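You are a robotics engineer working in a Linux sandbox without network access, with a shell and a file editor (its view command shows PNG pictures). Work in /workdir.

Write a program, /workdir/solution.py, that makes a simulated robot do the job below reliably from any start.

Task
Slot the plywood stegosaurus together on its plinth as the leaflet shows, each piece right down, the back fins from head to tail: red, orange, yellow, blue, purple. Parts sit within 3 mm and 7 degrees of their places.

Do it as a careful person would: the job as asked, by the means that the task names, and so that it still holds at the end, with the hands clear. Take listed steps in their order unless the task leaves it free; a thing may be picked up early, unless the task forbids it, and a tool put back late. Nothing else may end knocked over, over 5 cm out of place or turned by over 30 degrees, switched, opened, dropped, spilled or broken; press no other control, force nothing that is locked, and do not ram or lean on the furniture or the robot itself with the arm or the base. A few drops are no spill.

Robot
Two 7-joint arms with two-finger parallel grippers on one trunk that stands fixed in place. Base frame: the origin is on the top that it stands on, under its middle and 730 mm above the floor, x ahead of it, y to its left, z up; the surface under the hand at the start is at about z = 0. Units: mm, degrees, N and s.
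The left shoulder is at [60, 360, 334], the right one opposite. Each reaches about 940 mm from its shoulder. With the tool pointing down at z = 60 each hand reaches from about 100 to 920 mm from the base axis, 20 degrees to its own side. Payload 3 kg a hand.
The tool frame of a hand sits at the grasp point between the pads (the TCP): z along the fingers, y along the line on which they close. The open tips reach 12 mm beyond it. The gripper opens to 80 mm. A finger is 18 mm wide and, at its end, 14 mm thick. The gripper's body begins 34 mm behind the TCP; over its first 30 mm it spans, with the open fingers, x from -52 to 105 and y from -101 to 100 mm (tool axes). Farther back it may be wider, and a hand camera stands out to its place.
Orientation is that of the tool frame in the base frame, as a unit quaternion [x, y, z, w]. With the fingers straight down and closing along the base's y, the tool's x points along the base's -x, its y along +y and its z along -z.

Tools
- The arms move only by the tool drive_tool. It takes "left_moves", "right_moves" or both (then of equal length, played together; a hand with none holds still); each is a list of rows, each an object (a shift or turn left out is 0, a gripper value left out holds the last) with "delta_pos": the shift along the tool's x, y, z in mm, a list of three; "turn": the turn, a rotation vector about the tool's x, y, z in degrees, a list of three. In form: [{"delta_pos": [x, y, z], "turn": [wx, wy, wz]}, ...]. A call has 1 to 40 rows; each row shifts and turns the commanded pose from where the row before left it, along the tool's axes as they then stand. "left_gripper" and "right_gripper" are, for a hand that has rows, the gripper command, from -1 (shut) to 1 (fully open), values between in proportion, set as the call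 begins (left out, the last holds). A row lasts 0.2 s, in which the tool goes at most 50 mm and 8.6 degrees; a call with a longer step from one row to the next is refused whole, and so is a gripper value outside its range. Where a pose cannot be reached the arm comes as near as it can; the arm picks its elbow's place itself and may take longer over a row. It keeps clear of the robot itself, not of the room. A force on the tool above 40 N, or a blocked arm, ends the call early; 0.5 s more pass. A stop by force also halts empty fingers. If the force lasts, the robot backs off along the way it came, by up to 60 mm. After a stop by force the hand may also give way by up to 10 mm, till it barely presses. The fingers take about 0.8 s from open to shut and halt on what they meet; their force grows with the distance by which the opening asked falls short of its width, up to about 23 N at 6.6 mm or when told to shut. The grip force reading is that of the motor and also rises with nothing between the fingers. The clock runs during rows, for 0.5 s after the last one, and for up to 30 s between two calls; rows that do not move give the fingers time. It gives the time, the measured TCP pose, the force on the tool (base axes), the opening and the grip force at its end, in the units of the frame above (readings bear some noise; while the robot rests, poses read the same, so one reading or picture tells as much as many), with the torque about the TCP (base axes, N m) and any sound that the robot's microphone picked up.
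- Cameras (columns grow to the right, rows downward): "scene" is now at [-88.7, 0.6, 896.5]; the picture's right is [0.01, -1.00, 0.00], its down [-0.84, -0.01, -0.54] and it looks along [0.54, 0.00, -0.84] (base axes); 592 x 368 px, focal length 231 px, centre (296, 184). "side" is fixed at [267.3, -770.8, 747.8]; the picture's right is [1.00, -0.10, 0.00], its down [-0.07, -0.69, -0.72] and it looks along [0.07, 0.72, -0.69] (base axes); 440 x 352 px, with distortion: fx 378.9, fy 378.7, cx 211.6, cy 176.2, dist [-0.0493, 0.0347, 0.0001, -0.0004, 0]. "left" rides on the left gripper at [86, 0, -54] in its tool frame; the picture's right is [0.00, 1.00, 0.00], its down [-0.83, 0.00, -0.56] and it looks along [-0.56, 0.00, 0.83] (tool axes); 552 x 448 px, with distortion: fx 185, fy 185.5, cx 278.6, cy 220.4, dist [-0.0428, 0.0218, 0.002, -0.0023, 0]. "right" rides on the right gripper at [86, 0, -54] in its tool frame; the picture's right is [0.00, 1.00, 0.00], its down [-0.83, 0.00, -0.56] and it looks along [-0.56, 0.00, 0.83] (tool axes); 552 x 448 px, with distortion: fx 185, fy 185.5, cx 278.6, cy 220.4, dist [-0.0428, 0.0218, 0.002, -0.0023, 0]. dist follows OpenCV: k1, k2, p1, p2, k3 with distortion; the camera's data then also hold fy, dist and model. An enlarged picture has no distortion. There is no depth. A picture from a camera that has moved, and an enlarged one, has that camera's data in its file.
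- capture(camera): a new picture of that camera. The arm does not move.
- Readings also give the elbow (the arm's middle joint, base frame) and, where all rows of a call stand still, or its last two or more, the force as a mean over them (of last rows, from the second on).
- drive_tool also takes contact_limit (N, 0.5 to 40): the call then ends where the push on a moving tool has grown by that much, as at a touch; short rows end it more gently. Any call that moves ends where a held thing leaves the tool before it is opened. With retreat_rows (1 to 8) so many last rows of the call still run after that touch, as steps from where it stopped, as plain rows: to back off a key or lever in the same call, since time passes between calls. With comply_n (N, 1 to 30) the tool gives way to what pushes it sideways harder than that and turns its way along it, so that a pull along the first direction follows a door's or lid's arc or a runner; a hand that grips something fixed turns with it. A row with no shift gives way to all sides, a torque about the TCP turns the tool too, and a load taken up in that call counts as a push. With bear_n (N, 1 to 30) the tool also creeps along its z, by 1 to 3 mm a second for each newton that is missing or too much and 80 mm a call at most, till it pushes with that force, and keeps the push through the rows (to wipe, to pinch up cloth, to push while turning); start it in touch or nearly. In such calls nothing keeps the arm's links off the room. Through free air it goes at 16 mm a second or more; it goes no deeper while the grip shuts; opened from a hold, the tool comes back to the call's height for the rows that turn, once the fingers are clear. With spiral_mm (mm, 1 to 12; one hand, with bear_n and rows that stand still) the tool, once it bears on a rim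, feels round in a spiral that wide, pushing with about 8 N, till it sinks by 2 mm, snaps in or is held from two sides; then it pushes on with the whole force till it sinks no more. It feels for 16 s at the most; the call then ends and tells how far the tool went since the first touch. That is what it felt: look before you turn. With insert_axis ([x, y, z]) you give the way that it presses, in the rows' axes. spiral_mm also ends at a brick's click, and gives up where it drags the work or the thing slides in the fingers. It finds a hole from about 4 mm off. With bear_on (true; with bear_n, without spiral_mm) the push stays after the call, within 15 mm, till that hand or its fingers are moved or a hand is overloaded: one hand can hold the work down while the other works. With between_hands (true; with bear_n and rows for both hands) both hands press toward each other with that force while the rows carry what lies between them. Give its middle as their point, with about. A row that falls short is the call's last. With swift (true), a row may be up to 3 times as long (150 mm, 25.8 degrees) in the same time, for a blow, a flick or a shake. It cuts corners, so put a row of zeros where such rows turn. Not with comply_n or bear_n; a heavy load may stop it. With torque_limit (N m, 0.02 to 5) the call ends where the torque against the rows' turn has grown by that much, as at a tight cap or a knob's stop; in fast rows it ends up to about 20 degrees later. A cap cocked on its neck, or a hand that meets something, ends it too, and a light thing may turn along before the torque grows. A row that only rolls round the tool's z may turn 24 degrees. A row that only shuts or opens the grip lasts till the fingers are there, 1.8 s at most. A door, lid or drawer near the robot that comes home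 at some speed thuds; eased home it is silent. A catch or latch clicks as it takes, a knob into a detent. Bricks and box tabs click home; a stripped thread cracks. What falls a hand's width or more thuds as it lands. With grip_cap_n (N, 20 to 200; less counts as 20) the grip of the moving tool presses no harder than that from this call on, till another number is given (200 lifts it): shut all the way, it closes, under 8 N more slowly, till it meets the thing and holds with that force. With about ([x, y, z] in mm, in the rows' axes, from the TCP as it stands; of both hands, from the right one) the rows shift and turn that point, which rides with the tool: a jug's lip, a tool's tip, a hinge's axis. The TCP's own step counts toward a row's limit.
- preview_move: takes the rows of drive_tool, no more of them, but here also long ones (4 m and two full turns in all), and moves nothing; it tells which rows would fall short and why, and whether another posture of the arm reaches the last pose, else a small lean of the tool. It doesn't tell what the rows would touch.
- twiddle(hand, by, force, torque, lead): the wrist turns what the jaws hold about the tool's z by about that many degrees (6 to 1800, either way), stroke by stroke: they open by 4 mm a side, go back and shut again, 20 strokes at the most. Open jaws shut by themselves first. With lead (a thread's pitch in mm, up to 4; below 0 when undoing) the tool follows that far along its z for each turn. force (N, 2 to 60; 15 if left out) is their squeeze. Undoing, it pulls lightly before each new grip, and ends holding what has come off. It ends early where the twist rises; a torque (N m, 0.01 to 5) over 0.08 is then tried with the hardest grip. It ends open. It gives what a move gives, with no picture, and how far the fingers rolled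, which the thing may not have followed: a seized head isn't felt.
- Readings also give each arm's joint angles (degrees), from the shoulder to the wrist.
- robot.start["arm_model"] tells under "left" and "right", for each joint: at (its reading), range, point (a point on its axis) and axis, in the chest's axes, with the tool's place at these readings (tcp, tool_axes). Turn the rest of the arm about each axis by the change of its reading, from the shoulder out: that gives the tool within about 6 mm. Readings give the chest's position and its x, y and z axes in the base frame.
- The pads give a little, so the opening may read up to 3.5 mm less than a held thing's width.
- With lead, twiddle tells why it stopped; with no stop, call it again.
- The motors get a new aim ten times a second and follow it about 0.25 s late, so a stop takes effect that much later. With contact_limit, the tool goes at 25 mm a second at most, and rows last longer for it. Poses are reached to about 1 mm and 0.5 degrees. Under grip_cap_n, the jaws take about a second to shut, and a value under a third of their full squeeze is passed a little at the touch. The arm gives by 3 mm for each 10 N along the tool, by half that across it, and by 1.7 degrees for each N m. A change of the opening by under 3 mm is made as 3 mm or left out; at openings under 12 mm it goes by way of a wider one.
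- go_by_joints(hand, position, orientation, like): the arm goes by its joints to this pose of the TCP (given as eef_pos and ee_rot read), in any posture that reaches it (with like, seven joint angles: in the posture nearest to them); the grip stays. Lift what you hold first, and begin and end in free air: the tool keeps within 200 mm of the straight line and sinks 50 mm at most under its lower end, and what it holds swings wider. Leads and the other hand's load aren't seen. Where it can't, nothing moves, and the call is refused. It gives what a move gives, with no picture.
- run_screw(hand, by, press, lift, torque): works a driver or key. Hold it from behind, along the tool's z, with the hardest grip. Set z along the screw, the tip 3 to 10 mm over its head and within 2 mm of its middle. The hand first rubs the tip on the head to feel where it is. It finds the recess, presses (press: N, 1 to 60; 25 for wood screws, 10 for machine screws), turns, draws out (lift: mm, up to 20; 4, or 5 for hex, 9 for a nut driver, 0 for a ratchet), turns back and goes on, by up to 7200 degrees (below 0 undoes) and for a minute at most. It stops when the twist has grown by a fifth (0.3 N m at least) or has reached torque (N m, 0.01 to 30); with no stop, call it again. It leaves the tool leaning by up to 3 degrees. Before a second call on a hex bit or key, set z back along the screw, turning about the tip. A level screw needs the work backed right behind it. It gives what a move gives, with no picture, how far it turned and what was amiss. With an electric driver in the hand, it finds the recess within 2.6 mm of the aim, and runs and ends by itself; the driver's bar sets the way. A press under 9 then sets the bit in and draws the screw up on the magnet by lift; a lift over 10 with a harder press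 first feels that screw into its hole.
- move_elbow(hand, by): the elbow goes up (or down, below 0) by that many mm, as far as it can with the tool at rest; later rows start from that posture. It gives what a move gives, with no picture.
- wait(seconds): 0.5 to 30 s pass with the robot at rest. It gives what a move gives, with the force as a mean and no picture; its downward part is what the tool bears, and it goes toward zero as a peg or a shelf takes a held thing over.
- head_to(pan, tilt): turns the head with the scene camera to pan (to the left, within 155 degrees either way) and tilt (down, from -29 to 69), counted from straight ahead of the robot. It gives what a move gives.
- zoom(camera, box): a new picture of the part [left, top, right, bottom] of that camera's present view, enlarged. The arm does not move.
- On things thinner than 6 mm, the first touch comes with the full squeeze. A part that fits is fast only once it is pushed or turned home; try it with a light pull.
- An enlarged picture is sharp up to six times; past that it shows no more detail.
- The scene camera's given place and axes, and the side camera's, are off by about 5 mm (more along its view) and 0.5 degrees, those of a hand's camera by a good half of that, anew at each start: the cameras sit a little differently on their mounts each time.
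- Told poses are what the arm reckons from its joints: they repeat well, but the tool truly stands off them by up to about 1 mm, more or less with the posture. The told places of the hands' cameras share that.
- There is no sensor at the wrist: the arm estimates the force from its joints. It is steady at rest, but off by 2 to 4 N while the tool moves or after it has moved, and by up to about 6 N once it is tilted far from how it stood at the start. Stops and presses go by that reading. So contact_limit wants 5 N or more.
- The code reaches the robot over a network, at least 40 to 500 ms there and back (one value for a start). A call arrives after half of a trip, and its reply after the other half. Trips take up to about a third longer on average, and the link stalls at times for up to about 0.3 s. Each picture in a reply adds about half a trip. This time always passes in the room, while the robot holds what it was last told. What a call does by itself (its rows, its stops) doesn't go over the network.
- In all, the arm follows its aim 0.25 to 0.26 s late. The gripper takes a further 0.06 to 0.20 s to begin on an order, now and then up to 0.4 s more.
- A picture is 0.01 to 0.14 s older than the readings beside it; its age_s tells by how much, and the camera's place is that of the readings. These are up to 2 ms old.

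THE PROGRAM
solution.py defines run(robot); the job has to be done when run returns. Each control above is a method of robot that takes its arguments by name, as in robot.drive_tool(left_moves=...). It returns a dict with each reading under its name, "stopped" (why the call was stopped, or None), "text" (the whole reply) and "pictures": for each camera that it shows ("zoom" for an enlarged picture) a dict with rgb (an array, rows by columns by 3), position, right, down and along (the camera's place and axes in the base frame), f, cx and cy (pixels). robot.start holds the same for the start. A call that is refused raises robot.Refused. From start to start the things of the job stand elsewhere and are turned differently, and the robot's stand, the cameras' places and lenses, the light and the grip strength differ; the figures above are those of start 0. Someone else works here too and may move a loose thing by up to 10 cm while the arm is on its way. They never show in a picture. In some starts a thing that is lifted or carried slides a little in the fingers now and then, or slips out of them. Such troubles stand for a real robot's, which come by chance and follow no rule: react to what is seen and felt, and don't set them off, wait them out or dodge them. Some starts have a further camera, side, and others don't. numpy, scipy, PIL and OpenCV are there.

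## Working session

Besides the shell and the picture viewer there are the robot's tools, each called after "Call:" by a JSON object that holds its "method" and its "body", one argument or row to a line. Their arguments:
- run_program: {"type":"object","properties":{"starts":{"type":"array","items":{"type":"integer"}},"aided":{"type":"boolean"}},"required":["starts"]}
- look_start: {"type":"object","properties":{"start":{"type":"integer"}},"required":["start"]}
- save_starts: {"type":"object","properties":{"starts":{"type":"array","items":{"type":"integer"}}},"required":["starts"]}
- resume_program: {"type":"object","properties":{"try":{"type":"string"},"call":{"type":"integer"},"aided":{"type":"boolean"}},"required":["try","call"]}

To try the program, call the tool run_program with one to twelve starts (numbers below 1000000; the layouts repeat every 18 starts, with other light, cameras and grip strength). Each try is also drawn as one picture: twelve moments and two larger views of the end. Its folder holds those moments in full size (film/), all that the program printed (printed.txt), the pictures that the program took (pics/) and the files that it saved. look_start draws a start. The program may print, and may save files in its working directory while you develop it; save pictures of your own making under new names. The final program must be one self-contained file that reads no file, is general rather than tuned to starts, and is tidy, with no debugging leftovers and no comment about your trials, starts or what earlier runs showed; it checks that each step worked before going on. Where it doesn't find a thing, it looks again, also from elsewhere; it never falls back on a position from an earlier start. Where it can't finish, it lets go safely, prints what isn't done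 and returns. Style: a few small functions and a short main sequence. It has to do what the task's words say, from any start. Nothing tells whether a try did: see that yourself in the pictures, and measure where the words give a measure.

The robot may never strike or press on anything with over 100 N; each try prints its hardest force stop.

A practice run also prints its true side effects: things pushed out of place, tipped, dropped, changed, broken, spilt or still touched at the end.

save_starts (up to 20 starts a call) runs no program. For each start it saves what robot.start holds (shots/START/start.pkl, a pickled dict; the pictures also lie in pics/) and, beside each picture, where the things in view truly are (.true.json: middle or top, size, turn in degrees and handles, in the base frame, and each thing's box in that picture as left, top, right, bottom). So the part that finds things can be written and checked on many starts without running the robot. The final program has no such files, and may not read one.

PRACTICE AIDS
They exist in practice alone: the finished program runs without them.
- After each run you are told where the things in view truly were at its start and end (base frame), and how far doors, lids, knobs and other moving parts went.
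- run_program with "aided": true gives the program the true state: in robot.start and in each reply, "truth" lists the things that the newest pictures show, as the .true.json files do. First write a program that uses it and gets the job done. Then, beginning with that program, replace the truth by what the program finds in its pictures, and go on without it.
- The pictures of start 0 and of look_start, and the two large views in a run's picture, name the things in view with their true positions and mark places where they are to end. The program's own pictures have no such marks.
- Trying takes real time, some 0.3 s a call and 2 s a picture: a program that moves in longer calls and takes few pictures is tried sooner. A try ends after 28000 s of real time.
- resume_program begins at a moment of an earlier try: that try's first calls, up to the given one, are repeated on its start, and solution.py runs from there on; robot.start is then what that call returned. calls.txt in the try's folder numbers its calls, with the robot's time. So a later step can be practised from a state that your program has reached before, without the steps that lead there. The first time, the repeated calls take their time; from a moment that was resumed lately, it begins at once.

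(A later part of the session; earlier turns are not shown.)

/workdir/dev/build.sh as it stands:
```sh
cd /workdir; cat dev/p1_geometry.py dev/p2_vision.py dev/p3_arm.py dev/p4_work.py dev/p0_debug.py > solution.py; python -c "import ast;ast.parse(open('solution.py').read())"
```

```bash
cd /workdir && sed -n 1,400p dev/p4_work.py
```

```text
# ---------------------------------------------------------------- grasps

class Grasp(NamedTuple):
    """The tool in a piece's frame, the width between its pads, and how much the grasp is disliked."""
    tool: np.ndarray
    width: int
    dislike: float

    @property
    def opening(self):
        return min(80, self.width + 11)

    def made(self, pose, tool):
        """The grasp as it comes out with the piece and the tool at these poses; the pads centre and square the piece."""
        amiss = np.concatenate(offset(self.tool, inv(pose) @ tool))
        return self._replace(tool=self.tool @ nudge(amiss * (1, 0, 1, 0, 1, 0)))


PLY = 9


def by_faces(x, z, lean, dislike):
    """Grasps of both faces at x, z, from all round; best is the lean toward +x, with the camera on top."""
    return [Grasp(shift(x, 0, z) @ turn(y=180 + lean + more) @ turn(z=90 - 90 * side), PLY,
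                  dislike + min(abs(more) / 10, 8) + 1.5 * (side * (x + lean + more) < 0))
            for more in range(-180, 180, 15) for side in (1, -1)]


def by_edges(x, z, angle, width, dislike):
    """Pinches across the outline at x, z, for a piece that lies on a face; the tips stop short of that face."""
    across = shift(x, 0, z) @ turn(y=-angle) @ turn(x=-90) @ turn(z=-90)
    return [Grasp(across @ turn(y=face) @ shift(z=0.7 - 13.1 * np.cos(np.radians(abs(tilt) - 43.5))) @ turn(y=tilt)
                  @ turn(z=side), round(width), dislike + abs(tilt) / 8)
            for face in (0, 180) for tilt in (0, 20, -20, 35, -35) for side in (0, 180)]


@cache
def grasps(name):
    """All ways to hold a piece at which the hand keeps off it, the best first."""
    if name == 'body':
        faces = [(0, 63, 0, 0), (21, 64, 15, 4), (-21, 64, -15, 4), (63, 50, 30, 8), (-63, 50, -30, 8), (0, 24, 180, 6)]
        edges = [(84.5, 32.5, 74, 69, 4), (-84.5, 32.5, 106, 69, 4), (-142, 22, 100, 24, 12), (122, 32, 90, 29, 14)]
    elif 'legs' in name:
        faces = [(0, 72, 0, 0), (9, 73, 25, 0.5), (12, 72, 45, 1.5), (16, 72, 60, 3), (26, 56, 75, 5), (28, 22, 120, 7)]
        edges = [(28.5, 22, 0, 23, 2), (28.5, 10, 0, 23, 3)]
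    else:
        k = FIN_SCALES[name]
        faces = [(20, min(44, 14 + 38 * k), 30, 0), (18, 40, 0, 1), (22, 45, 55, 2), (23 * k, 14 + 24 * k, 75, 4),
                 (0, 22, 0, 6), (12, 9, 135, 7)]
        edges = [(0, 5, 0, 39, 2), (24.5 * k, 14 + 28.5 * k, 138, 30 * k, 4)]
    every = [g for face in faces for g in by_faces(*face)] + [g for edge in edges for g in by_edges(*edge)]
    return sorted((g for g in every if clearance(hand_skin(g.opening), g.tool, [(SOLIDS[name], np.eye(4))], -np.inf) > 3),
                  key=lambda grasp: grasp.dislike)


def base_of(name):
    """The part that takes a piece, and its place on the plinth."""
    return (BODY, SEATS['body']) if name in FIN_SCALES else (PLINTH, np.eye(4))


def both_ways(name, pose):
    return [pose] if name == 'body' else [pose, pose @ turn(z=180)]


def can_share(first, second, margin=4):
    """Whether a second hand can come in along its fingers while the first holds the piece, both in its frame."""
    way = line(second.tool, second.tool @ shift(z=-70))
    return clearance(hand_skin(second.opening), way, hand_parts(first.tool, first.opening), -np.inf).min() > margin


def meetings(first, second, side):
    """Poses of a piece at which two hands with these grasps come at it from above and from their own sides."""
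    a, b = -first.tool[:3, 2], -second.tool[:3, 2]
    level = np.eye(4)
    level[:3, :3] = Rotation.align_vectors([(0, side, 0), (0, 0, 1)], [a - b, a + b + 0.01], [np.inf, 1])[0].as_matrix()
    return [shift(x, 0, 300) @ turn(z=yaw) @ turn(y=roll) @ level @ shift(*-first.tool[:3, 3])
            for x, roll, yaw in product((330, 400), (0, 35, -35, 70, -70), (0, 25, -25))]


def balls_of(solid, pose):
    points = put(pose, solid.patches[::max(1, len(solid.patches) // 24), 0] * (1, 0, 1))
    return np.c_[points, np.full(len(points), 14)]


def grips(arm, grasp):
    return abs(arm.gap - grasp.width) < (3.5 if grasp.width == PLY else 8)


def sag(name, pose, grasp):
    """How much the piece's weight tends to turn it between the pads."""
    solid, tool = SOLIDS[name], pose @ grasp.tool
    return abs(np.cross(put(pose, solid.middle) - tool[:3, 3], tool[:3, 1])[2]) * solid.radius ** 2 / 1e5


def plinth_in(view, area):
    """The plinth's pose if the view shows it within the area, the head's end of the model to the left."""
    poses = placings(view, PLINTH, np.eye(4), *area, range(-180, 0, 6))
    pose, support = (search(view, PLINTH, poses, (10, 10, 1, 0.3, 0.3, 5), 2) or [(None, 0)])[0]
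    log('  plinth seen', pose is not None and six(pose), support)  #D
    return pose if support > 0.52 else None


def sits(name, pose, seat):
    middle = shift(*SOLIDS[name].middle)
    log('  sits', name, min((np.concatenate(offset(way @ middle, pose @ middle)) for way in both_ways(name, seat)), key=norm))  #D
    return any(near(way @ middle, pose @ middle, 3, 5) for way in both_ways(name, seat))


# ---------------------------------------------------------------- the work

AREA = np.array([(70, -720), (560, 640)])
SWEEP = np.array([(300, -420), (320, -160), (320, 100), (300, 360), (180, -100), (180, 150), (440, -300), (440, 0),
                  (250, -620)])
UPRIGHT = (10, 10, 0.7, 1.5, 1.5, 10)
IN_HAND = (10, 0.5, 10, 0.5, 10, 0.5)
SLIDES = np.array([shift(x, 0, z) @ turn(y=a) for a in range(-60, 61, 4) for x, z in product(range(-39, 40, 3), repeat=2)])
SWINGS = np.array([shift(z=5) @ turn(y=a) @ shift(z=-5) for a in range(-120, 121, 4)])
RELEASE = 16


class Builder:
    def __init__(self, robot):
        self.robot = robot
        self.arms = [Arm(robot, hand) for hand in ('left', 'right')]
        self.cameras = {arm: Camera(robot, arm.hand, arm) for arm in self.arms}
        self.scene = Camera(robot, 'scene')
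        self.plinth, self.seated, self.loose, self.racks = None, [], {}, {}
        self.arm, self.held, self.grasp = self.arms[0], None, None
        self.last_place, self.spoilt = None, []
        self.rng = np.random.default_rng(0)

    # -- what is where

    def model(self, but=None):
        """The plinth and what is seated on it."""
        places = {'plinth': (PLINTH, np.eye(4)), **{name: (SOLIDS[name], SEATS[name]) for name in self.seated}}
        return [(solid, self.plinth @ place) for name, (solid, place) in places.items()
                if name != but and self.plinth is not None]

    def strewn(self, but=None):
        """The loose pieces and their racks."""
        return [(SOLIDS[name], pose) for name, pose in self.loose.items() if name != but] + list(self.racks.values())

    def things(self, but=None):
        return self.model(but) + self.strewn(but)

    def load(self):
        return SOLIDS[self.held], self.arm.pose @ inv(self.grasp.tool)

    def above(self, tool, name=None, grasp=None):
        """The tool's pose raised till the hand, and a piece in that grasp, are well over all things."""
        points = np.r_[hand_skin(80), put(inv(grasp.tool), SOLIDS[name].skin(5))] if grasp else hand_skin(80)
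        ceiling = max([115] + [put(pose, solid.corners)[..., 2].max() for solid, pose in self.things()])
        return raised(tool, max(0, ceiling + 30 - put(tool, points)[:, 2].min()))

    def room(self, points, but=None):
        """For each set of points, how far it keeps from the other things, the robot and the leaflet, seen from above."""
        taken = cKDTree(np.concatenate([put(pose, solid.skin(9))[:, :2] for solid, pose in self.things(but)]))
        flat = np.asarray(points)[..., :2]
        bases = [norm(flat - arm.base[0, :2], axis=-1) - 120 for arm in self.arms]
        return np.min([taken.query(flat)[0], *bases, flat[..., 0] - 70, 500 - flat[..., 0], 650 - abs(flat[..., 1])], 0).min(-1)

    # -- getting about

    def other(self, arm):
        return self.arms[arm is self.arms[0]]

    def planner(self, arm, beside=None):
        """Plans for an arm while the other one is in the posture beside, else at rest."""
        other = self.other(arm)
        loads = {self.arm: balls_of(SOLIDS[self.held], inv(self.grasp.tool))[::2]} if self.held else {}
        return Planner(arm, loads.get(arm, ()),
                       other.balls((other.rest if beside is None else beside)[None], loads.get(other, ()))[0],
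                       np.concatenate([MAST[:1]] + [balls_of(*thing) for thing in self.things() if thing[0].half < 10]))

    def travel(self, arm, poses, meeting=False, like=None):
        """Takes the tool to the first pose, in a posture from which it can follow the others; tells whether it could."""
        planner = self.planner(arm, self.other(arm).posture)
        postures, costs = planner.postures(poses, meeting)
        for _ in range(4):
            if not len(costs):
                break
            goal = postures[np.argmin(costs + 0.6 * abs(postures - (arm.posture if like is None else like)).sum(1))]
            log('travel', arm.hand, poses[0][:3, 3], 'cost', costs.min(), np.degrees(goal).round())  #D
            if planner.go(goal) and arm.reaches(poses):
                arm.move(poses[0])
                return True
            others = abs(postures - goal).max(1) > 0.35
            postures, costs = postures[others], costs[others]
        return False

    def rise(self, arm):
        goal = self.above(arm.aim, self.held, self.grasp if arm is self.arm else None)
        if not near(arm.aim, goal, 1, 1) and not arm.slide(goal, speed=20):
            arm.slide(goal, speed=5, contact_limit=10)

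    def park(self, arm):
        if not near(arm.pose, arm.berth, 10, 10):
            self.rise(arm)
            arm.grip(80)
            self.travel(arm, [arm.berth], like=arm.rest)

    def use(self, arm):
        self.park(self.other(arm))
        self.arm = arm

    def start(self):
        self.robot.head_to(pan=0, tilt=62)
        self.scene.look()
        for arm in self.arms:
            arm.slide(raised(arm.aim, max(0, 370 - arm.aim[2, 3])), gap=80)
        for arm in self.arms:
            self.park(arm)
            self.cameras[arm].calibrate()
            log('calibrated', arm.hand, six(inv(self.cameras[arm].told) @ self.cameras[arm].mount))  #D

    # -- finding things

    def look(self, points=None, blockers=()):
        return self.cameras[self.arm].look(points, blockers)

    def look_round(self, spot, count, reach):
        """Views of the top within reach of a spot, taken by a hand from up to four places, over it or else beside it."""
        places = [(60, 70), (-70, -60), (60, -70), (-70, 60)][:count]
        box = np.array(list(product((-reach, reach), (-reach, reach), (0, 120)))) + (*spot[:2], 0)
        over = [shift(1.6 * lean) @ turn(y=180 + lean) for lean in (20, 0, 40, -20)]
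        beside = [turn(z=yaw) @ shift(-170) @ turn(y=190) for yaw in range(0, 360, 45)]
        for stances in (over, beside):
            tours = [(arm, [self.above(shift(spot[0] + x, spot[1] + y, 200) @ stance) for x, y in places])
                     for arm in self.arms for stance in stances]
            costs = [self.planner(arm).cost(poses) + 2 * (arm is not self.arm) for arm, poses in tours]
            for arm, poses in (tours[i] for i in np.argsort(costs, kind='stable')[:3] if costs[i] < 40):
                self.use(arm)
                if self.travel(arm, poses):
                    return [self.look(box, self.model()) for pose in poses if arm.slide(pose)]
        return []

    def overview(self, middle):
        """The head's view of a strip across the top."""
        return self.scene.look(list(product((-60, 640), (middle - 310, middle + 310), [40])), self.model())

    def standing(self, view, solid, area):
        """The poses at which the view shows such a piece standing in a rack."""
        poses = placings(view, solid, shift(z=RACK_FLOOR), *area, range(0, 360 if solid is BODY else 180, 6))
        taken, found = [pose for other, pose in self.model() if other is solid], []
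        for _ in range(2 if solid is LEG else 1):
            for other in taken + found:
                poses = poses[norm(poses[:, :2, 3] - other[:2, 3], axis=1) > 30]
            fits = search(view, solid, poses, UPRIGHT, RACK_TOP + 1)[:1]
            if solid is BODY:
                fits += [fit([view], solid, pose @ turn(z=180), UPRIGHT, 10, RACK_TOP + 1) for pose, _ in fits]
            pose, support = max(fits, key=lambda result: result[1], default=(None, 0))
            if support > 0.72 and abs(pose[2, 3] - RACK_FLOOR) < norm((view.pose - pose)[:3, 3]) / 90 and all(norm(pose[:2, 3] - other[:2, 3]) > 30 for other in taken + found):
                log('  seen', solid.colour, six(pose), support)  #D
                found.append(pose)
        return found

    def take_stock(self, view, area):
        """Notes the plinth and the pieces that stand in their racks within the area."""
        if self.plinth is None:
            self.plinth = plinth_in(view, area)
        for solid in RACKS:
            names = [name for name in SOLIDS if SOLIDS[name] is solid and name not in self.seated]
            for pose in self.standing(view, solid, area)[:len(names)] if names else ():
                name = min(names, key=lambda n: norm(self.loose[n][:3, 3] - pose[:3, 3]) if n in self.loose else 28)
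                names.remove(name)
                self.loose[name] = pose
                self.racks[name] = RACKS[solid], shift(*pose[:2, 3]) @ turn(z=yaw_of(pose))

    def scan(self, spot, count, reach):
        views = self.look_round(spot, count, reach)
        for view in views:
            self.take_stock(view, (spot[:2] + np.array([[-reach], [reach]])).clip(*AREA))
        return views

    def survey(self):
        """Looks over the top from the head, then at each rack from close by, then wherever else something may be."""
        def missing():
            return self.plinth is None or len(self.loose) < len(SOLIDS)

        for middle in (0, 330, -330):
            if missing():
                self.take_stock(self.overview(middle), AREA)
        for group in (FIN_SCALES, ['body'], ['front legs', 'hind legs']):
            if places := [self.loose[name][:2, 3] for name in group if name in self.loose]:
                self.scan(np.mean(places, 0), 1, 190)
        for spot in SWEEP:
            if missing():
                self.scan(spot, 1, 240)
        if self.plinth is None:
            raise Lost('the plinth is not to be seen')
        self.measure_plinth()

    def measure_plinth(self):
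        spot = self.plinth[:2, 3]
        for view in self.look_round(spot, 1, 190):
            view, area = view.without(PLINTH), spot + np.array([[-110], [110]])
            guesses = [guess for guess in (self.plinth, plinth_in(view, area)) if guess is not None]
            self.plinth, support = best_of([fit([view], PLINTH, guess, (20, 20, 2, 0.3, 0.3, 3), 12, 2) for guess in guesses], [view], PLINTH)
            log('  plinth', six(self.plinth), support)  #D

    def sightings(self):
        """Views round the place where a piece last was, then of all the top from the head, then from the hands."""
        if self.last_place is not None:
            yield self.last_place, self.scan(self.last_place[:2], 2, 240)
        for middle in (0, 330, -330):
            self.park(self.arm)
            yield np.array([300, middle]), [self.overview(middle)]
        for spot in SWEEP:
            yield spot, self.scan(spot, 2, 240)

    def find(self, name):
        """Looks for a piece that was moved or dropped."""
        solid = SOLIDS[name]
        for spot, views in self.sightings():
            for view in views:
                view.account_for(self.strewn())
                keep(view, [])  #D
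            hints = sorted((hint for view in views for hint in stains(view, solid, spot, self.plinth[1, 3])), key=lambda hint: -hint[0])
            log('  hints', [(round(float(a), 2), b[:2].round()) for a, b in hints])  #D
            for _, place in hints[:3]:
                if name not in self.loose and name not in self.seated:
                    self.study(name, place)
            if name in self.loose or name in self.seated:
                return
        raise Lost('it is nowhere to be seen')

    def study(self, name, place):
        """Measures a piece that lies or leans near a place."""
        solid = SOLIDS[name]
        views = self.look_round(place, 4, solid.radius + 40)
        for view in views:
            view.account_for(self.strewn())
        pose, support = tumble(views, solid, place, self.plinth @ SEATS[name]) if len(views) > 1 else (None, 0)
        if pose is not None: log('  TUMBLE', six(pose), put(pose, solid.middle), support); [keep(v, [(solid, pose)], True) for v in views]  #D
        if support > 0.65 and sits(name, pose, self.seat_in(views, name, 3)[0]):
            self.seated.append(name)
        elif support > 0.65:
            self.loose[name] = pose

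    def seat_in(self, views, name, reach):
        """Where the piece has to go, as the views show the part that takes it, and their support."""
        solid, place = base_of(name)
        pose, support = settle([view.without(solid) for view in views], solid, self.plinth @ place,
                               (reach, reach, 2, 0.5, 0.5, 2), reach, around(reach if reach > 3 else 0), 2)
        log('  seat', six(pose @ inv(place)), support)  #D
        return (pose @ inv(place) if support > 0.5 else self.plinth) @ SEATS[name], support

    def verify(self, name, seat, views):
        """Counts a piece as seated only if the views show it so."""
        solid = SOLIDS[name]
        pose, support = fit([view.without(solid) for view in views], solid, seat, (3,) * 6, 3)
        log('  seated', name, support)  #D
        if support < 0.6 or not sits(name, pose, seat):
            [keep(view.without(solid), [(solid, pose)], True) for view in views]  #D
            log('  AMISS', name)  #D
            self.seated.remove(name)

    def inspect(self):
        """Looks whether the body and its fins all still sit right."""
        views = self.look_round(self.plinth[:2, 3], 4, 150)
        seats = {name: self.seat_in(views, name, 3)[0] for name in ('body', *FIN_SCALES)}
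        for name, seat in seats.items():
            self.verify(name, seat, views)

    # -- choosing how

    def fits_seat(self, name, grasp, margin):
        """The piece's seats, either way round, at which a hand with this grasp keeps off the other things."""
        return [seat for seat in both_ways(name, self.plinth @ SEATS[name]) if grasp.width == PLY and clearance(
            hand_skin(RELEASE), line(seat @ grasp.tool, raised(seat @ grasp.tool, 90)), self.things(but=name)).min() > margin]

    def seatings(self, name, arm, grasp, margin=1.5):
        """Those that the arm reaches, as (cost, seat, the tool's way down), the best first."""
        ways = [(seat, line(self.above(seat @ grasp.tool, name, grasp), seat @ grasp.tool, 4))
                for seat in self.fits_seat(name, grasp, margin)]
        return sorted(((self.planner(arm).cost(way), seat, way) for seat, way in ways), key=lambda seating: seating[0])

    def onward(self, name, arm, grasp):
        """The cost of getting a piece from this grasp to its seat, if need be by way of the other hand."""
        cost = min((seating[0] for seating in self.seatings(name, arm, grasp)), default=np.inf)
        finals = (final._replace(tool=way @ final.tool) for final in grasps(name)[:12] if self.fits_seat(name, final, 1.5)
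                  for way in both_ways(name, np.eye(4)))
        return cost if cost < 25 else 25 if any(can_share(grasp, final) for final in finals) else 50

    def way_in(self, name, pose, grasp):
        """The tool's poses high over a piece, before it and at it, if the hand can come down or in along its fingers."""
        goal, hand, others = pose @ grasp.tool, hand_skin(grasp.opening), self.things(but=name)
        load = put(inv(grasp.tool), SOLIDS[name].skin(5))
        if clearance(hand, goal, others) < 1.5 or any(near(goal, other, 8, 12) for other in self.spoilt):
            return None
        for before in (raised(goal, 45), goal @ shift(z=-60))[grasp.width != PLY:]:
            top = self.above(before, name, grasp)
            out = line(raised(goal, 16), raised(before, 16)) + line(raised(before, 16), top)
            if (clearance(hand, line(before, goal) + line(top, before), self.things()).min() > 1.5
                    and clearance(hand, out, others).min() > 1 and clearance(load, out, others).min() > min(-2, clearance(load, goal, others))):
                return top, before, goal

    def options(self, name):
```

```bash
cd /workdir && sed -n 400,770p dev/p4_work.py; cat dev/sum.sh dev/ed.py
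```

```text
    def options(self, name):
        """The arms, grasps and ways in that take a loose piece, the best first."""
        options = []
        for grasp, pose in product(grasps(name), both_ways(name, self.loose[name])):
            costs = sorted(option[0] for option in options)
            if len(costs) > 2 and costs[1] < grasp.dislike + (25 if len(costs) > 30 else 2):
                break
            if way := self.way_in(name, pose, grasp):
                for arm in self.arms:
                    cost = self.planner(arm).cost([*line(*way[:2], 3), way[2]]) + grasp.dislike + (arm is not self.arm)
                    if cost < np.inf:
                        options.append((cost + self.onward(name, arm, grasp), arm, pose, grasp, way))
        options.sort(key=lambda option: option[0])
        log('options', name, len(options), [(round(float(o[0]), 1), o[1].hand[0], o[3].width) for o in options[:6]])  #D
        return [option[1:] for option in options[:6]]

    # -- picking

    def measure(self, name, pose, reach):
        """The loose piece's pose as the hand now sees it; it is forgotten if it is no longer there."""
        view = self.look(box_round(pose, SOLIDS[name], 10), self.things(but=name))
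        seen, support = settle([view], SOLIDS[name], pose, (reach, reach, 1, 1, 1, 1.5), reach + 1, around(1.5 * reach))
        log('  measure', six(seen), support, np.concatenate(offset(pose, seen)))  #D
        if support < 0.6 or not near(pose, seen, 11, 6):
            keep(view, [(SOLIDS[name], seen)], True)  #D
            del self.loose[name]
            raise Trouble('it is not where it was seen')
        self.loose[name] = seen
        return seen

    def pick(self, name):
        self.last_place = self.loose[name][:3, 3]
        for arm, pose, grasp, (top, before, goal) in self.options(name):
            self.use(arm)
            if self.travel(arm, [top, before, goal]):
                break
        else:
            self.drag(name)
            raise Trouble('no hand gets at it')
        log('  chose', arm.hand, six(pose), six(grasp.tool), grasp.width, (before - goal)[:3, 3])  #D
        lead, steps = inv(goal) @ before, line(top, before)
        free = np.cumprod(clearance(hand_skin(80), steps, self.things()) > 10).sum()
        pose = self.measure(name, pose, 4)
        arm.move(shift(*(steps[max(free - 1, 0)] - goal)[:3, 3]) @ pose @ grasp.tool, speed=5, contact_limit=10)
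        pose = self.measure(name, pose, 2)
        self.spoilt.append(pose @ grasp.tool)
        self.close_in(arm, pose @ grasp.tool, lead, grasp)
        self.spoilt.pop()
        self.held, self.grasp = name, grasp.made(self.loose.pop(name), arm.pose)
        arm.slide(raised(arm.aim, 16), speed=4)
        if not arm.slide(out := raised(pose @ grasp.tool @ lead, 16), speed=12):
            arm.slide(out, speed=5, contact_limit=10)
        self.rise(arm)
        self.check_hold()

    def presses(self, name):
        """Poses of the shut fingers' tips on top of a loose piece with the hand clear of all else, the best first."""
        solid, pose = SOLIDS[name], self.loose[name]
        points, faces = solid.patches.transpose(1, 0, 2)
        tops = put(pose, points[faces @ pose[2, :3] > 0.5 * norm(faces, axis=1)])
        presses = np.array([shift(*top) @ turn(z=yaw) @ turn(y=180 + lean) @ shift(9 * np.sign(lean), 0, -9.5)
                            for top, yaw, lean in product(tops[::len(tops) // 20 + 1], range(0, 360, 30), (0, 20, -20, 38))])
        presses = presses[clearance(hand_skin(0), raised(presses, 4), self.things()) > 2]
        hands = presses[:, None, :3, 3] + HAND_BALLS[:, :3] @ presses[:, :3, :3].transpose(0, 2, 1)
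        merit = self.room(hands, name).clip(None, 20) - norm(presses[:, :3, 3] - put(pose, solid.middle), axis=1) / 3
        return presses[np.argsort(-merit - self.rng.uniform(0, 15, len(merit)))]

    def drags(self, name):
        """The arms and the tool's ways that draw a loose piece into the open, the best first."""
        skin, others, here = put(self.loose[name], SOLIDS[name].skin(5)), self.things(but=name), np.eye(4)
        steps = [turn(z=a) @ shift(length) @ turn(z=-a) for length, a in product((40, 80, 130, 190), range(0, 360, 20))]
        least = min(0, clearance(skin, here, others)) - 1.5
        steps = [step for step in steps if clearance(skin, line(here, step), others).min() > least]
        lacks = [max(0, 70 - self.room(put(step, skin), name)) + norm(step[:3, 3]) / 15 for step in steps]
        drags = []
        for press in self.presses(name)[:60]:
            top = self.above(press)
            for i in np.argsort(lacks)[:12]:
                end = steps[i] @ press
                way = line(top, press) + line(press, end) + line(end, steps[i] @ top)
                if len(drags) < 8 and clearance(hand_skin(0), way, others).min() > 1.5:
                    costs = [self.planner(arm).cost([top, *line(press, end, 3)]) + lacks[i] / 3 for arm in self.arms]
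                    drags += [(cost, arm, (top, press, end)) for cost, arm in zip(costs, self.arms) if cost < np.inf]
                    break
        drags.sort(key=lambda drag: drag[0])
        log('DRAGS', name, [(round(float(d[0]), 1), d[1].hand[0], (d[2][2] - d[2][1])[:2, 3].round()) for d in drags[:3]])  #D
        return [drag[1:] for drag in drags]

    def drag(self, name):
        """Draws a piece that no hand gets at into the open, under the tips of the shut fingers."""
        for arm, (top, press, end) in self.drags(name):
            self.use(arm)
            if self.travel(arm, [top, press, end]):
                arm.grip(0)
                self.last_place = end[:3, 3]
                if arm.slide(raised(press, 12), speed=5, contact_limit=10):
                    arm.steer(raised(press, 12), 1, 1)
                    arm.slide(raised(arm.aim, -18), speed=1, contact_limit=5)
                    log('  pressed', arm.pose[2, 3] - press[2, 3], arm.force)  #D
                    arm.slide(shift(*(end - press)[:3, 3]) @ raised(arm.aim, -1.5), speed=5, contact_limit=15)
                    log('  dragged', (arm.pose - end)[:3, 3], arm.force)  #D
                self.rise(arm)
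                break
        del self.loose[name]

    @staticmethod
    def close_in(arm, goal, lead, grasp):
        """Brings the open fingers round the piece and shuts them; draws back if that fails."""
        arm.grip(grasp.opening)
        arm.move(goal @ lead, speed=8, contact_limit=10)
        arm.steer(goal @ lead, 0.6, 0.5)
        if arm.slide(goal, speed=5, contact_limit=10):
            if grasp.width != PLY:
                arm.slide(goal @ shift(z=7), speed=1, contact_limit=6)
            arm.grip(0)
        log('  gripped', arm.gap, grasp.width, arm.force, np.concatenate(offset(goal, arm.pose)))  #D
        if not grips(arm, grasp):
            arm.grip(grasp.opening)
            arm.slide(goal @ lead, speed=8)
            raise Trouble('the fingers missed it')

    def check_grip(self):
        if not grips(self.arm, self.grasp):
            raise Trouble('it slipped out of the fingers')

    def slides(self):
        """The poses to which the held piece may have slid or swung between the pads."""
        solid, tool = SOLIDS[self.held], self.arm.pose
        poses = tool @ (SLIDES if self.grasp.width == PLY else SWINGS) @ inv(self.grasp.tool)
        return poses[solid.distance((inv(poses) @ tool)[:, :3, 3]) < 7] if self.grasp.width == PLY else poses

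    def check_hold(self):
        """Measures how the piece sits in the fingers; it counts as having slid only if the picture plainly says so."""
        self.check_grip()
        (solid, pose), by_face = self.load(), self.grasp.width == PLY
        view = self.look(box_round(pose, solid, 20) if by_face or solid is not BODY else None)
        if by_face:
            kept = settle([view], solid, self.load()[1], (2, 0.5, 2, 0.5, 0.15, 0.5), 2, around(1.5, 'xz'))
            others = [settle([view], solid, pose, IN_HAND, 2, around(1.5, 'xz'))
                      for pose, _ in search(view, solid, self.slides(), IN_HAND, rate=band)[:3]]
        else:
            kept = fit([view], solid, self.load()[1], (3,) * 6, 3)
            others = search(view, solid, self.slides(), (3,) * 6)
        pose, support = best_of([kept, *others], [view], solid)
        log('    kept', kept[1], agreement(view, solid, kept[0]), 'best', support, agreement(view, solid, pose), np.concatenate(offset(kept[0], pose)))  #D
        if kept[1] > 0.8 and agreement(view, solid, kept[0]) > 0.9 * agreement(view, solid, pose):
            pose, support = kept
        slid = not near(self.grasp.tool, inv(pose) @ self.arm.pose, 2.5, 2.5)  #D
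        log('  SLID' if slid else '  hold', np.concatenate(offset(self.grasp.tool, inv(pose) @ self.arm.pose)), support, self.arm.gap)  #D
        if slid or support < .8: keep(view, [(solid, pose)], True)  #D
        self.note_hold(pose, support > 0.4)

    def check_face(self):
        """Has the other hand look at the held piece's face: edge-on, its turn between the pads shows poorly."""
        self.rise(self.arm)
        arm, (solid, pose) = self.other(self.arm), self.load()
        spot = shift(*pose[:3, 3]) @ shift(0, 330 * arm.side, 150) @ turn(z=-90 * arm.side) @ turn(y=155)
        if self.travel(arm, [spot]):
            view = self.cameras[arm].look(box_round(pose, solid, 30), hand_parts(self.arm.pose, self.arm.gap + 1))
            for pose, support in search(view, solid, self.slides(), IN_HAND)[:1]:
                log('  FACE', np.concatenate(offset(self.grasp.tool, inv(pose) @ self.arm.pose)), support); keep(view, [(solid, pose)], True)  #D
                self.note_hold(pose, support > 0.6)
        self.park(arm)

    def note_hold(self, pose, sure):
        if sure:
            self.grasp = self.grasp._replace(tool=inv(pose) @ self.arm.pose)

    # -- passing a piece to the other hand

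    def passes(self, name, taker):
        """The grasps in which the other hand can take the piece over, and where, the best first."""
        giver, first, seconds = self.arm, self.grasp, []
        for grasp, way in product(grasps(name), both_ways(name, np.eye(4))):
            second = grasp._replace(tool=way @ grasp.tool)
            if len(seconds) < 12 and can_share(first, second):
                seconds.append((second.dislike + self.onward(name, taker, second), second))
        options = []
        for onward, second in sorted(seconds, key=lambda option: option[0])[:4]:
            for pose in meetings(first, second, giver.side):
                pose = self.above(pose @ first.tool, name, first) @ inv(first.tool)
                postures, costs = self.planner(giver).postures([pose @ first.tool @ shift(z=z) for z in (0, -80)])
                if costs.min(initial=np.inf) < 15:
                    way = [pose @ second.tool @ shift(z=z) for z in (-120, 0)]
                    cost = self.planner(taker, postures[costs.argmin()]).cost(way, meeting=True)
                    options.append((onward + costs.min() + cost + sag(name, pose, first), pose, second))
            if any(option[0] < onward + 3 for option in options):
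                break
        options.sort(key=lambda option: option[0])
        log('PASSES', name, [round(float(o[0]), 1) for o in sorted(seconds, key=lambda o: o[0])[:5]], [round(float(o[0]), 1) for o in options[:6]])  #D
        return [option[1:] for option in options[:4] if option[0] < np.inf]

    def hand_over(self, name):
        giver, taker, solid = self.arm, self.other(self.arm), SOLIDS[name]
        for pose, grasp in self.passes(name, taker):
            self.park(taker)
            if self.travel(giver, [pose @ self.grasp.tool @ shift(z=z) for z in (0, -80)]):
                self.check_hold()
                pose = self.load()[1]
                if can_share(self.grasp, grasp, 1) and self.travel(
                        taker, [pose @ grasp.tool @ shift(z=z) for z in (-120, -60)], meeting=True):
                    break
        else:
            raise Trouble('the hands cannot meet')
        log('  meet', six(pose), six(grasp.tool), grasp.width)  #D
        try:
            for back, reach in ((120, 6), (60, 2)):
                taker.move(pose @ grasp.tool @ shift(z=-back), gap=80 if back > 100 else grasp.opening + 10)
                view = self.cameras[taker].look(box_round(pose, solid, 12), hand_parts(giver.pose, giver.gap + 1))
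                seen, support = fit([view], solid, pose, (reach / 2,) * 3 + (reach,) * 3, reach)
                log('  taker sees', np.concatenate(offset(pose, seen)), support); keep(view, [(solid, seen)], True)  #D
                pose = seen if support > 0.4 else pose
            self.close_in(taker, pose @ grasp.tool, shift(z=-50), grasp)
        except Trouble:
            taker.slide(pose @ grasp.tool @ shift(z=-120))
            raise
        giver.grip(self.grasp.opening)
        self.arm, self.grasp = taker, grasp.made(pose, taker.pose)
        giver.slide(giver.aim @ shift(z=-80), speed=10)
        taker.slide(taker.aim @ shift(z=-60), speed=10)
        self.park(giver)
        self.check_hold()

    # -- placing

    def carry(self, name):
        """Brings the piece over its seat, by way of the other hand if the grasp does not suit; gives that seat."""
        for _ in range(4):
            self.rise(self.arm)
            for _, seat, way in self.seatings(name, self.arm, self.grasp, -0.5):
                if self.travel(self.arm, way):
                    return seat
            self.hand_over(name)
        raise Trouble('no hand can bring it to its seat')

    def sight(self, name, flip, reach):
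        """The piece's seat, from fresh looks at the piece and at the part that takes it."""
        self.check_hold()
        if not self.fits_seat(name, self.grasp, -1):
            raise Trouble('it has slid too far in the fingers')
        solid, place = base_of(name)
        view = self.look(box_round(self.plinth @ place, solid, reach), self.things() + [self.load()])
        seat, support = self.seat_in([view], name, reach)
        if support < 0.35:
            raise Trouble('its seat is not where it was seen')
        return seat @ flip

    def sink(self, name, goal, depth):
        """Lowers the piece into its slot, working it to and fro if it sticks; tells whether it got right down."""
        arm = self.arm
        arm.steer(raised(goal, depth + 2), 0.35, 0.3)
        arm.slide(raised(arm.aim, -depth - 6), speed=1, contact_limit=5)
        log('  down', arm.pose[2, 3] - goal[2, 3], arm.force)  #D
        self.check_grip()
        if arm.pose[2, 3] - goal[2, 3] >= 3.5:
            pressed = raised(arm.aim, -2)
            for aside in (0, 1.6, -1.6, 0):
                arm.slide(shift(*(aside * self.plinth[:3, 1 if name in FIN_SCALES else 0])) @ pressed, speed=0.4)
            arm.slide(raised(arm.aim, goal[2, 3] - 4 - arm.aim[2, 3]), speed=1, contact_limit=6)
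            log('  DOWN2', arm.pose[2, 3] - goal[2, 3], arm.force)  #D
            self.check_grip()
        return arm.pose[2, 3] - goal[2, 3] < 3.5

    def place(self, name):
        flip = inv(self.plinth @ SEATS[name]) @ self.carry(name)
        arm, depth = self.arm, 30 if name in FIN_SCALES else 40 if name == 'body' else 15
        seat = self.sight(name, flip, 5)
        for attempt, aside in enumerate(((0, 0), (0, 0), (0, 0.5), (0, -0.5), (2, 0), (-2, 0), (0, 1), (0, -1))):
            if name != 'body' and attempt == (1 if name in FIN_SCALES else 3):
                self.check_face()
            arm.move(raised(seat @ self.grasp.tool, depth + 8), speed=5, contact_limit=10)
            seat = self.sight(name, flip, 2)
            goal = seat @ shift(*aside) @ self.grasp.tool
            if self.sink(name, goal, depth):
                break
            arm.move(raised(arm.aim, goal[2, 3] + depth + 4 - arm.aim[2, 3]), speed=4)
        else:
            raise Trouble('it does not go into its slot')
        self.seated.append(name)
        self.let_go()
        views = [self.look(box_round(seat, SOLIDS[name], 10), self.model())
                 for aside in (0, 60) if arm.slide(arm.aim @ shift(y=aside))]
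        self.verify(name, seat, views)

    def let_go(self):
        self.arm.grip(max(RELEASE, self.grasp.width + 7))
        self.last_place = self.arm.pose[:3, 3].copy()
        self.held = self.grasp = None
        self.arm.slide(raised(self.arm.aim, 30), speed=6)
        self.rise(self.arm)
        self.arm.grip(80)

    def set_down(self):
        """Stands the piece that is held on the freest part of the top."""
        points = put(inv(self.grasp.tool), SOLIDS[self.held].skin(9))
        spots = [shift(x, y, 30) @ turn(z=yaw) @ DOWN for x, y, yaw in product(range(200, 420, 30), range(-500, 400, 30), (0, 90))]
        for spot in (spots[i] for i in np.argsort(-self.room([put(spot, points) for spot in spots]))[:10]):
            if self.travel(self.arm, [self.above(spot, self.held, self.grasp), spot]):
                break
        log('SET DOWN', self.arm.pose[:3, 3])  #D
        if grips(self.arm, self.grasp):
            self.arm.slide(raised(self.arm.aim, 15 - self.arm.aim[2, 3]), speed=5, contact_limit=7)
        self.let_go()

    # -- the steps, with what to do when one fails

    def fit_in(self, name):
        """Gets one piece seated, from wherever it is."""
        if name not in (self.held, *self.loose, *self.seated):
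            self.find(name)
        if name in self.loose:
            self.pick(name)
        if self.held:
            self.place(name)
        if name not in self.seated:
            raise Trouble('it does not sit right')

    def persist(self, step, *args):
        """Does a step; after a mishap it draws back and begins that step anew."""
        stuck = False
        for attempt in range(20):
            try:
                if attempt:
                    self.draw_back(set_down=stuck)
                    stuck = bool(self.held)
                return step(*args)
            except (Trouble, self.robot.Refused) as trouble:
                log('TROUBLE', *args, trouble, self.arm.pose[:3, 3], self.arm.gap)  #D
                last = trouble
        raise Lost(last)

    def draw_back(self, set_down):
        """Gets both hands clear; a piece that is still held is kept unless it is to be set down."""
        self.arm.note(self.robot.wait(seconds=0.5))
        if self.held and not grips(self.arm, self.grasp):
            print('LOST', self.held, self.arm.pose[:3, 3].round())  #D
            self.let_go()
        self.rise(self.arm)
        self.park(self.other(self.arm))
        if not self.held:
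            self.arm.grip(80)
        elif set_down:
            self.set_down()
            self.measure_plinth()

    def finish(self):
        self.draw_back(set_down=True)
        self.park(self.arm)


def run(robot):
    builder = Builder(robot)
    try:
        builder.persist(builder.start)
        builder.persist(builder.survey)
        for _ in range(3):
            if len(builder.seated) < len(SOLIDS):
                for name in SOLIDS:
                    builder.persist(builder.fit_in, name)
                builder.persist(builder.inspect)
    except Lost as trouble:
        print('Giving up:', trouble)
    with suppress(Lost):
        builder.persist(builder.finish)
    left = [name for name in SOLIDS if name not in builder.seated]
    print('Not seated: ' + ', '.join(left) if left else 'The stegosaurus is built.')
for d in /workdir/runs/$1_*; do echo "== $(basename $d) $(tail -1 $d/calls.txt | cut -d' ' -f1-3) seated $(grep -c '  seated' $d/log.txt)"; grep -E "${2:-STOP|PREVIEW|REFUSED|TROUBLE|SLID|MOVED|DOWN2|route}" $d/log.txt | cut -c1-${3:-230}; done
def edit(path, *pairs):
    s=open(path).read()
    for a,b in zip(pairs[::2],pairs[1::2]):
        assert s.count(a)==1,(s.count(a),a)
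        s=s.replace(a,b)
    open(path,'w').write(s)
def between(path,a,b):
    s=open(path).read(); i=s.index(a); return s[i:s.index(b,i)]
P1,P2,P3,P4=['/workdir/dev/'+n+'.py' for n in ('p1_geometry','p2_vision','p3_arm','p4_work')]
```

```bash
cd /workdir && sh dev/build.sh && cat dev/p5_inject.py >> solution.py && cat >> solution.py <<'E'
MODES=['lift','top','way','way','seat','low']; CHANCE={'*':.35,'body':1}; FACE=.1
E
python -c "import solution" && rm -f log.txt
```

```text
(no output)
```

Call:
{"method": "run_program", "body": {
  "starts": [200,201,202,204],
  "aided": true
}}

```text
start 200: the program ran to its end; ended at 852 s after 633 calls; force stops 0; side effects: none; picture: runs/028_start200/film.png
truly, at the start (base frame, mm): leg piece middle [194.0, 189.0, 62.0], turned 19.0 degrees; leg piece middle [212.0, 136.0, 62.0], turned 19.0 degrees; stegosaurus body middle [411.0, 2.0, 57.0], turned -91.0 degrees; red back fin middle [273.0, -312.0, 38.0], turned -13.0 degrees; orange back fin middle [243.0, -440.0, 42.0], turned -13.0 degrees; yellow back fin middle [263.0, -355.0, 46.0], turned -13.0 degrees; blue back fin middle [284.0, -269.0, 44.0], turned -13.0 degrees; purple back fin middle [253.0, -397.0, 40.0], turned -13.0 degrees; stegosaurus leaflet middle [591.0, 256.0, 133.0], turned -93.0 degrees; body rack middle [411.0, 5.0, 12.0], turned -1.0 degrees; fin rack middle [263.0, -355.0, 12.0], turned -103.0 degrees; slate plinth middle [290.0, -50.0, 15.0], turned -90.0 degrees
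truly, at the end (base frame, mm): leg piece middle [290.0, -100.0, 66.0], turned 0.0 degrees; leg piece middle [291.0, 0.0, 66.0], turned 180.0 degrees; stegosaurus body middle [290.0, -52.0, 120.0], turned -91.0 degrees; red back fin middle [292.0, 34.0, 136.0], turned 0.0 degrees; orange back fin middle [291.0, -8.0, 159.0], turned -1.0 degrees; yellow back fin middle [290.0, -50.0, 169.0], turned -1.0 degrees; blue back fin middle [290.0, -92.0, 161.0], turned -1.0 degrees; purple back fin middle [289.0, -134.0, 138.0], turned -1.0 degrees; letter p type block middle [340.0, -830.0, 12.0], turned -90.0 degrees; letter o type block middle [240.0, -830.0, 12.0], turned -90.0 degrees; fin rack middle [263.0, -354.0, 12.0], turned -103.0 degrees; star type block middle [140.0, -830.0, 12.0], turned -90.0 degrees; letter d type block middle [340.0, -905.0, 12.0], turned -90.0 degrees; star type block middle [240.0, -905.0, 12.0], turned -90.0 degrees
LOST body [390.   8. 224.]
The stegosaurus is built.

start 201: the program ran to its end; ended at 2095 s after 1371 calls; force stops 4, the hardest at 60 N; side effects: none; picture: runs/028_start201/film.png
truly, at the start (base frame, mm): leg piece middle [131.0, 203.0, 62.0], turned 12.0 degrees; leg piece middle [144.0, 148.0, 62.0], turned 12.0 degrees; stegosaurus body middle [385.0, -74.0, 57.0], turned -89.0 degrees; red back fin middle [293.0, -371.0, 38.0], turned 6.0 degrees; orange back fin middle [306.0, -503.0, 42.0], turned 6.0 degrees; yellow back fin middle [297.0, -415.0, 46.0], turned 6.0 degrees; blue back fin middle [288.0, -328.0, 44.0], turned 6.0 degrees; purple back fin middle [302.0, -459.0, 40.0], turned 6.0 degrees; fin rack middle [297.0, -415.0, 12.0], turned -84.0 degrees; body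 rack middle [385.0, -71.0, 12.0], turned 1.0 degrees; stegosaurus leaflet middle [552.0, 217.0, 133.0], turned -92.0 degrees
truly, at the end (base frame, mm): leg piece middle [240.0, -50.0, 66.0], turned 0.0 degrees; leg piece middle [240.0, -150.0, 66.0], turned 0.0 degrees; stegosaurus body middle [240.0, -102.0, 120.0], turned -90.0 degrees; red back fin middle [240.0, -16.0, 136.0], turned 0.0 degrees; orange back fin middle [240.0, -57.0, 159.0], turned 0.0 degrees; yellow back fin middle [240.0, -100.0, 169.0], turned 0.0 degrees; blue back fin middle [240.0, -142.0, 161.0], turned 180.0 degrees; purple back fin middle [240.0, -183.0, 138.0], turned -1.0 degrees; fin rack middle [298.0, -417.0, 12.0], turned -84.0 degrees; letter p type block middle [290.0, -880.0, 12.0], turned -90.0 degrees; letter o type block middle [190.0, -880.0, 12.0], turned -90.0 degrees
LOST hind legs [ 252. -150.  219.]
LOST body [301. -95. 211.]
LOST yellow [ 258. -100.  217.]
LOST blue [ 310. -327.  224.]
The stegosaurus is built.

start 202: the program ran to its end; ended at 1157 s after 805 calls; force stops 0; side effects: none; picture: runs/028_start202/film.png
truly, at the start (base frame, mm): leg piece middle [248.0, 336.0, 62.0], turned 11.0 degrees; leg piece middle [259.0, 282.0, 62.0], turned 11.0 degrees; stegosaurus body middle [417.0, 173.0, 57.0], turned -84.0 degrees; red back fin middle [337.0, -166.0, 38.0], turned 13.0 degrees; orange back fin middle [367.0, -294.0, 42.0], turned 13.0 degrees; yellow back fin middle [347.0, -209.0, 46.0], turned 13.0 degrees; blue back fin middle [327.0, -123.0, 44.0], turned 13.0 degrees; purple back fin middle [357.0, -252.0, 40.0], turned 13.0 degrees; body rack middle [417.0, 175.0, 12.0], turned 6.0 degrees; stegosaurus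 leaflet middle [591.0, 472.0, 133.0], turned -91.0 degrees; slate plinth middle [290.0, 100.0, 15.0], turned -90.0 degrees; leg rack middle [254.0, 309.0, 12.0], turned -79.0 degrees; fin rack middle [347.0, -209.0, 12.0], turned -77.0 degrees
truly, at the end (base frame, mm): leg piece middle [290.0, 150.0, 66.0], turned 0.0 degrees; leg piece middle [290.0, 50.0, 66.0], turned 0.0 degrees; stegosaurus body middle [289.0, 98.0, 120.0], turned -90.0 degrees; red back fin middle [289.0, 184.0, 136.0], turned 0.0 degrees; orange back fin middle [290.0, 142.0, 159.0], turned 0.0 degrees; yellow back fin middle [290.0, 100.0, 169.0], turned 0.0 degrees; blue back fin middle [290.0, 58.0, 161.0], turned 0.0 degrees; purple back fin middle [290.0, 16.0, 138.0], turned 1.0 degrees; letter p type block middle [340.0, -680.0, 12.0], turned -90.0 degrees; letter o type block middle [240.0, -680.0, 12.0], turned -90.0 degrees; letter d type block middle [340.0, -755.0, 12.0], turned -90.0 degrees; star type block middle [240.0, -755.0, 12.0], turned -90.0 degrees; star type block middle [140.0, -680.0, 12.0], turned -90.0 degrees; letter n type block middle [340.0, -830.0, 12.0], turned -90.0 degrees; stegosaurus leaflet middle [591.0, 472.0, 133.0], turned -91.0 degrees; letter u type block middle [240.0, -830.0, 12.0], turned -90.0 degrees
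LOST body [365. 150. 213.]
LOST red [309. 184. 236.]
LOST orange [310. 142. 210.]
LOST yellow [310. 100. 217.]
The stegosaurus is built.

start 204: the program ran to its end; ended at 1350 s after 869 calls; force stops 0; side effects: none; picture: runs/028_start204/film.png
truly, at the start (base frame, mm): leg piece middle [309.0, 113.0, 62.0], turned 10.0 degrees; leg piece middle [319.0, 58.0, 62.0], turned 10.0 degrees; stegosaurus body middle [409.0, -97.0, 57.0], turned -90.0 degrees; red back fin middle [216.0, -433.0, 38.0], turned -18.0 degrees; orange back fin middle [176.0, -559.0, 42.0], turned -18.0 degrees; yellow back fin middle [203.0, -475.0, 46.0], turned -18.0 degrees; blue back fin middle [229.0, -391.0, 44.0], turned -18.0 degrees; purple back fin middle [189.0, -517.0, 40.0], turned -18.0 degrees; stegosaurus leaflet middle [594.0, 84.0, 133.0], turned -93.0 degrees; star type block middle [140.0, -930.0, 12.0], turned -90.0 degrees; body rack middle [409.0, -94.0, 12.0], turned 0.0 degrees; letter o type block middle [240.0, -930.0, 12.0], turned -90.0 degrees; letter t type block middle [140.0, -1005.0, 12.0], turned -90.0 degrees; star type block middle [240.0, -1005.0, 12.0], turned -90.0 degrees; leg rack middle [314.0, 86.0, 12.0], turned -80.0 degrees; slate plinth middle [290.0, -150.0, 15.0], turned -90.0 degrees
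truly, at the end (base frame, mm): leg piece middle [290.0, -200.0, 66.0], turned -180.0 degrees; leg piece middle [290.0, -100.0, 66.0], turned 180.0 degrees; stegosaurus body middle [290.0, -152.0, 120.0], turned -90.0 degrees; red back fin middle [290.0, -66.0, 136.0], turned 0.0 degrees; orange back fin middle [290.0, -108.0, 159.0], turned 0.0 degrees; yellow back fin middle [290.0, -150.0, 169.0], turned 0.0 degrees; blue back fin middle [289.0, -192.0, 161.0], turned 0.0 degrees; purple back fin middle [33.0, -527.0, 5.0], turned 92.0 degrees; fin rack middle [202.0, -476.0, 12.0], turned -107.0 degrees
LOST body [ 289. -128.  210.]
LOST blue [ 327. -308.  281.]
LOST purple [ 210. -524.  278.]
Giving up: it is nowhere to be seen
Not seated: purple
```

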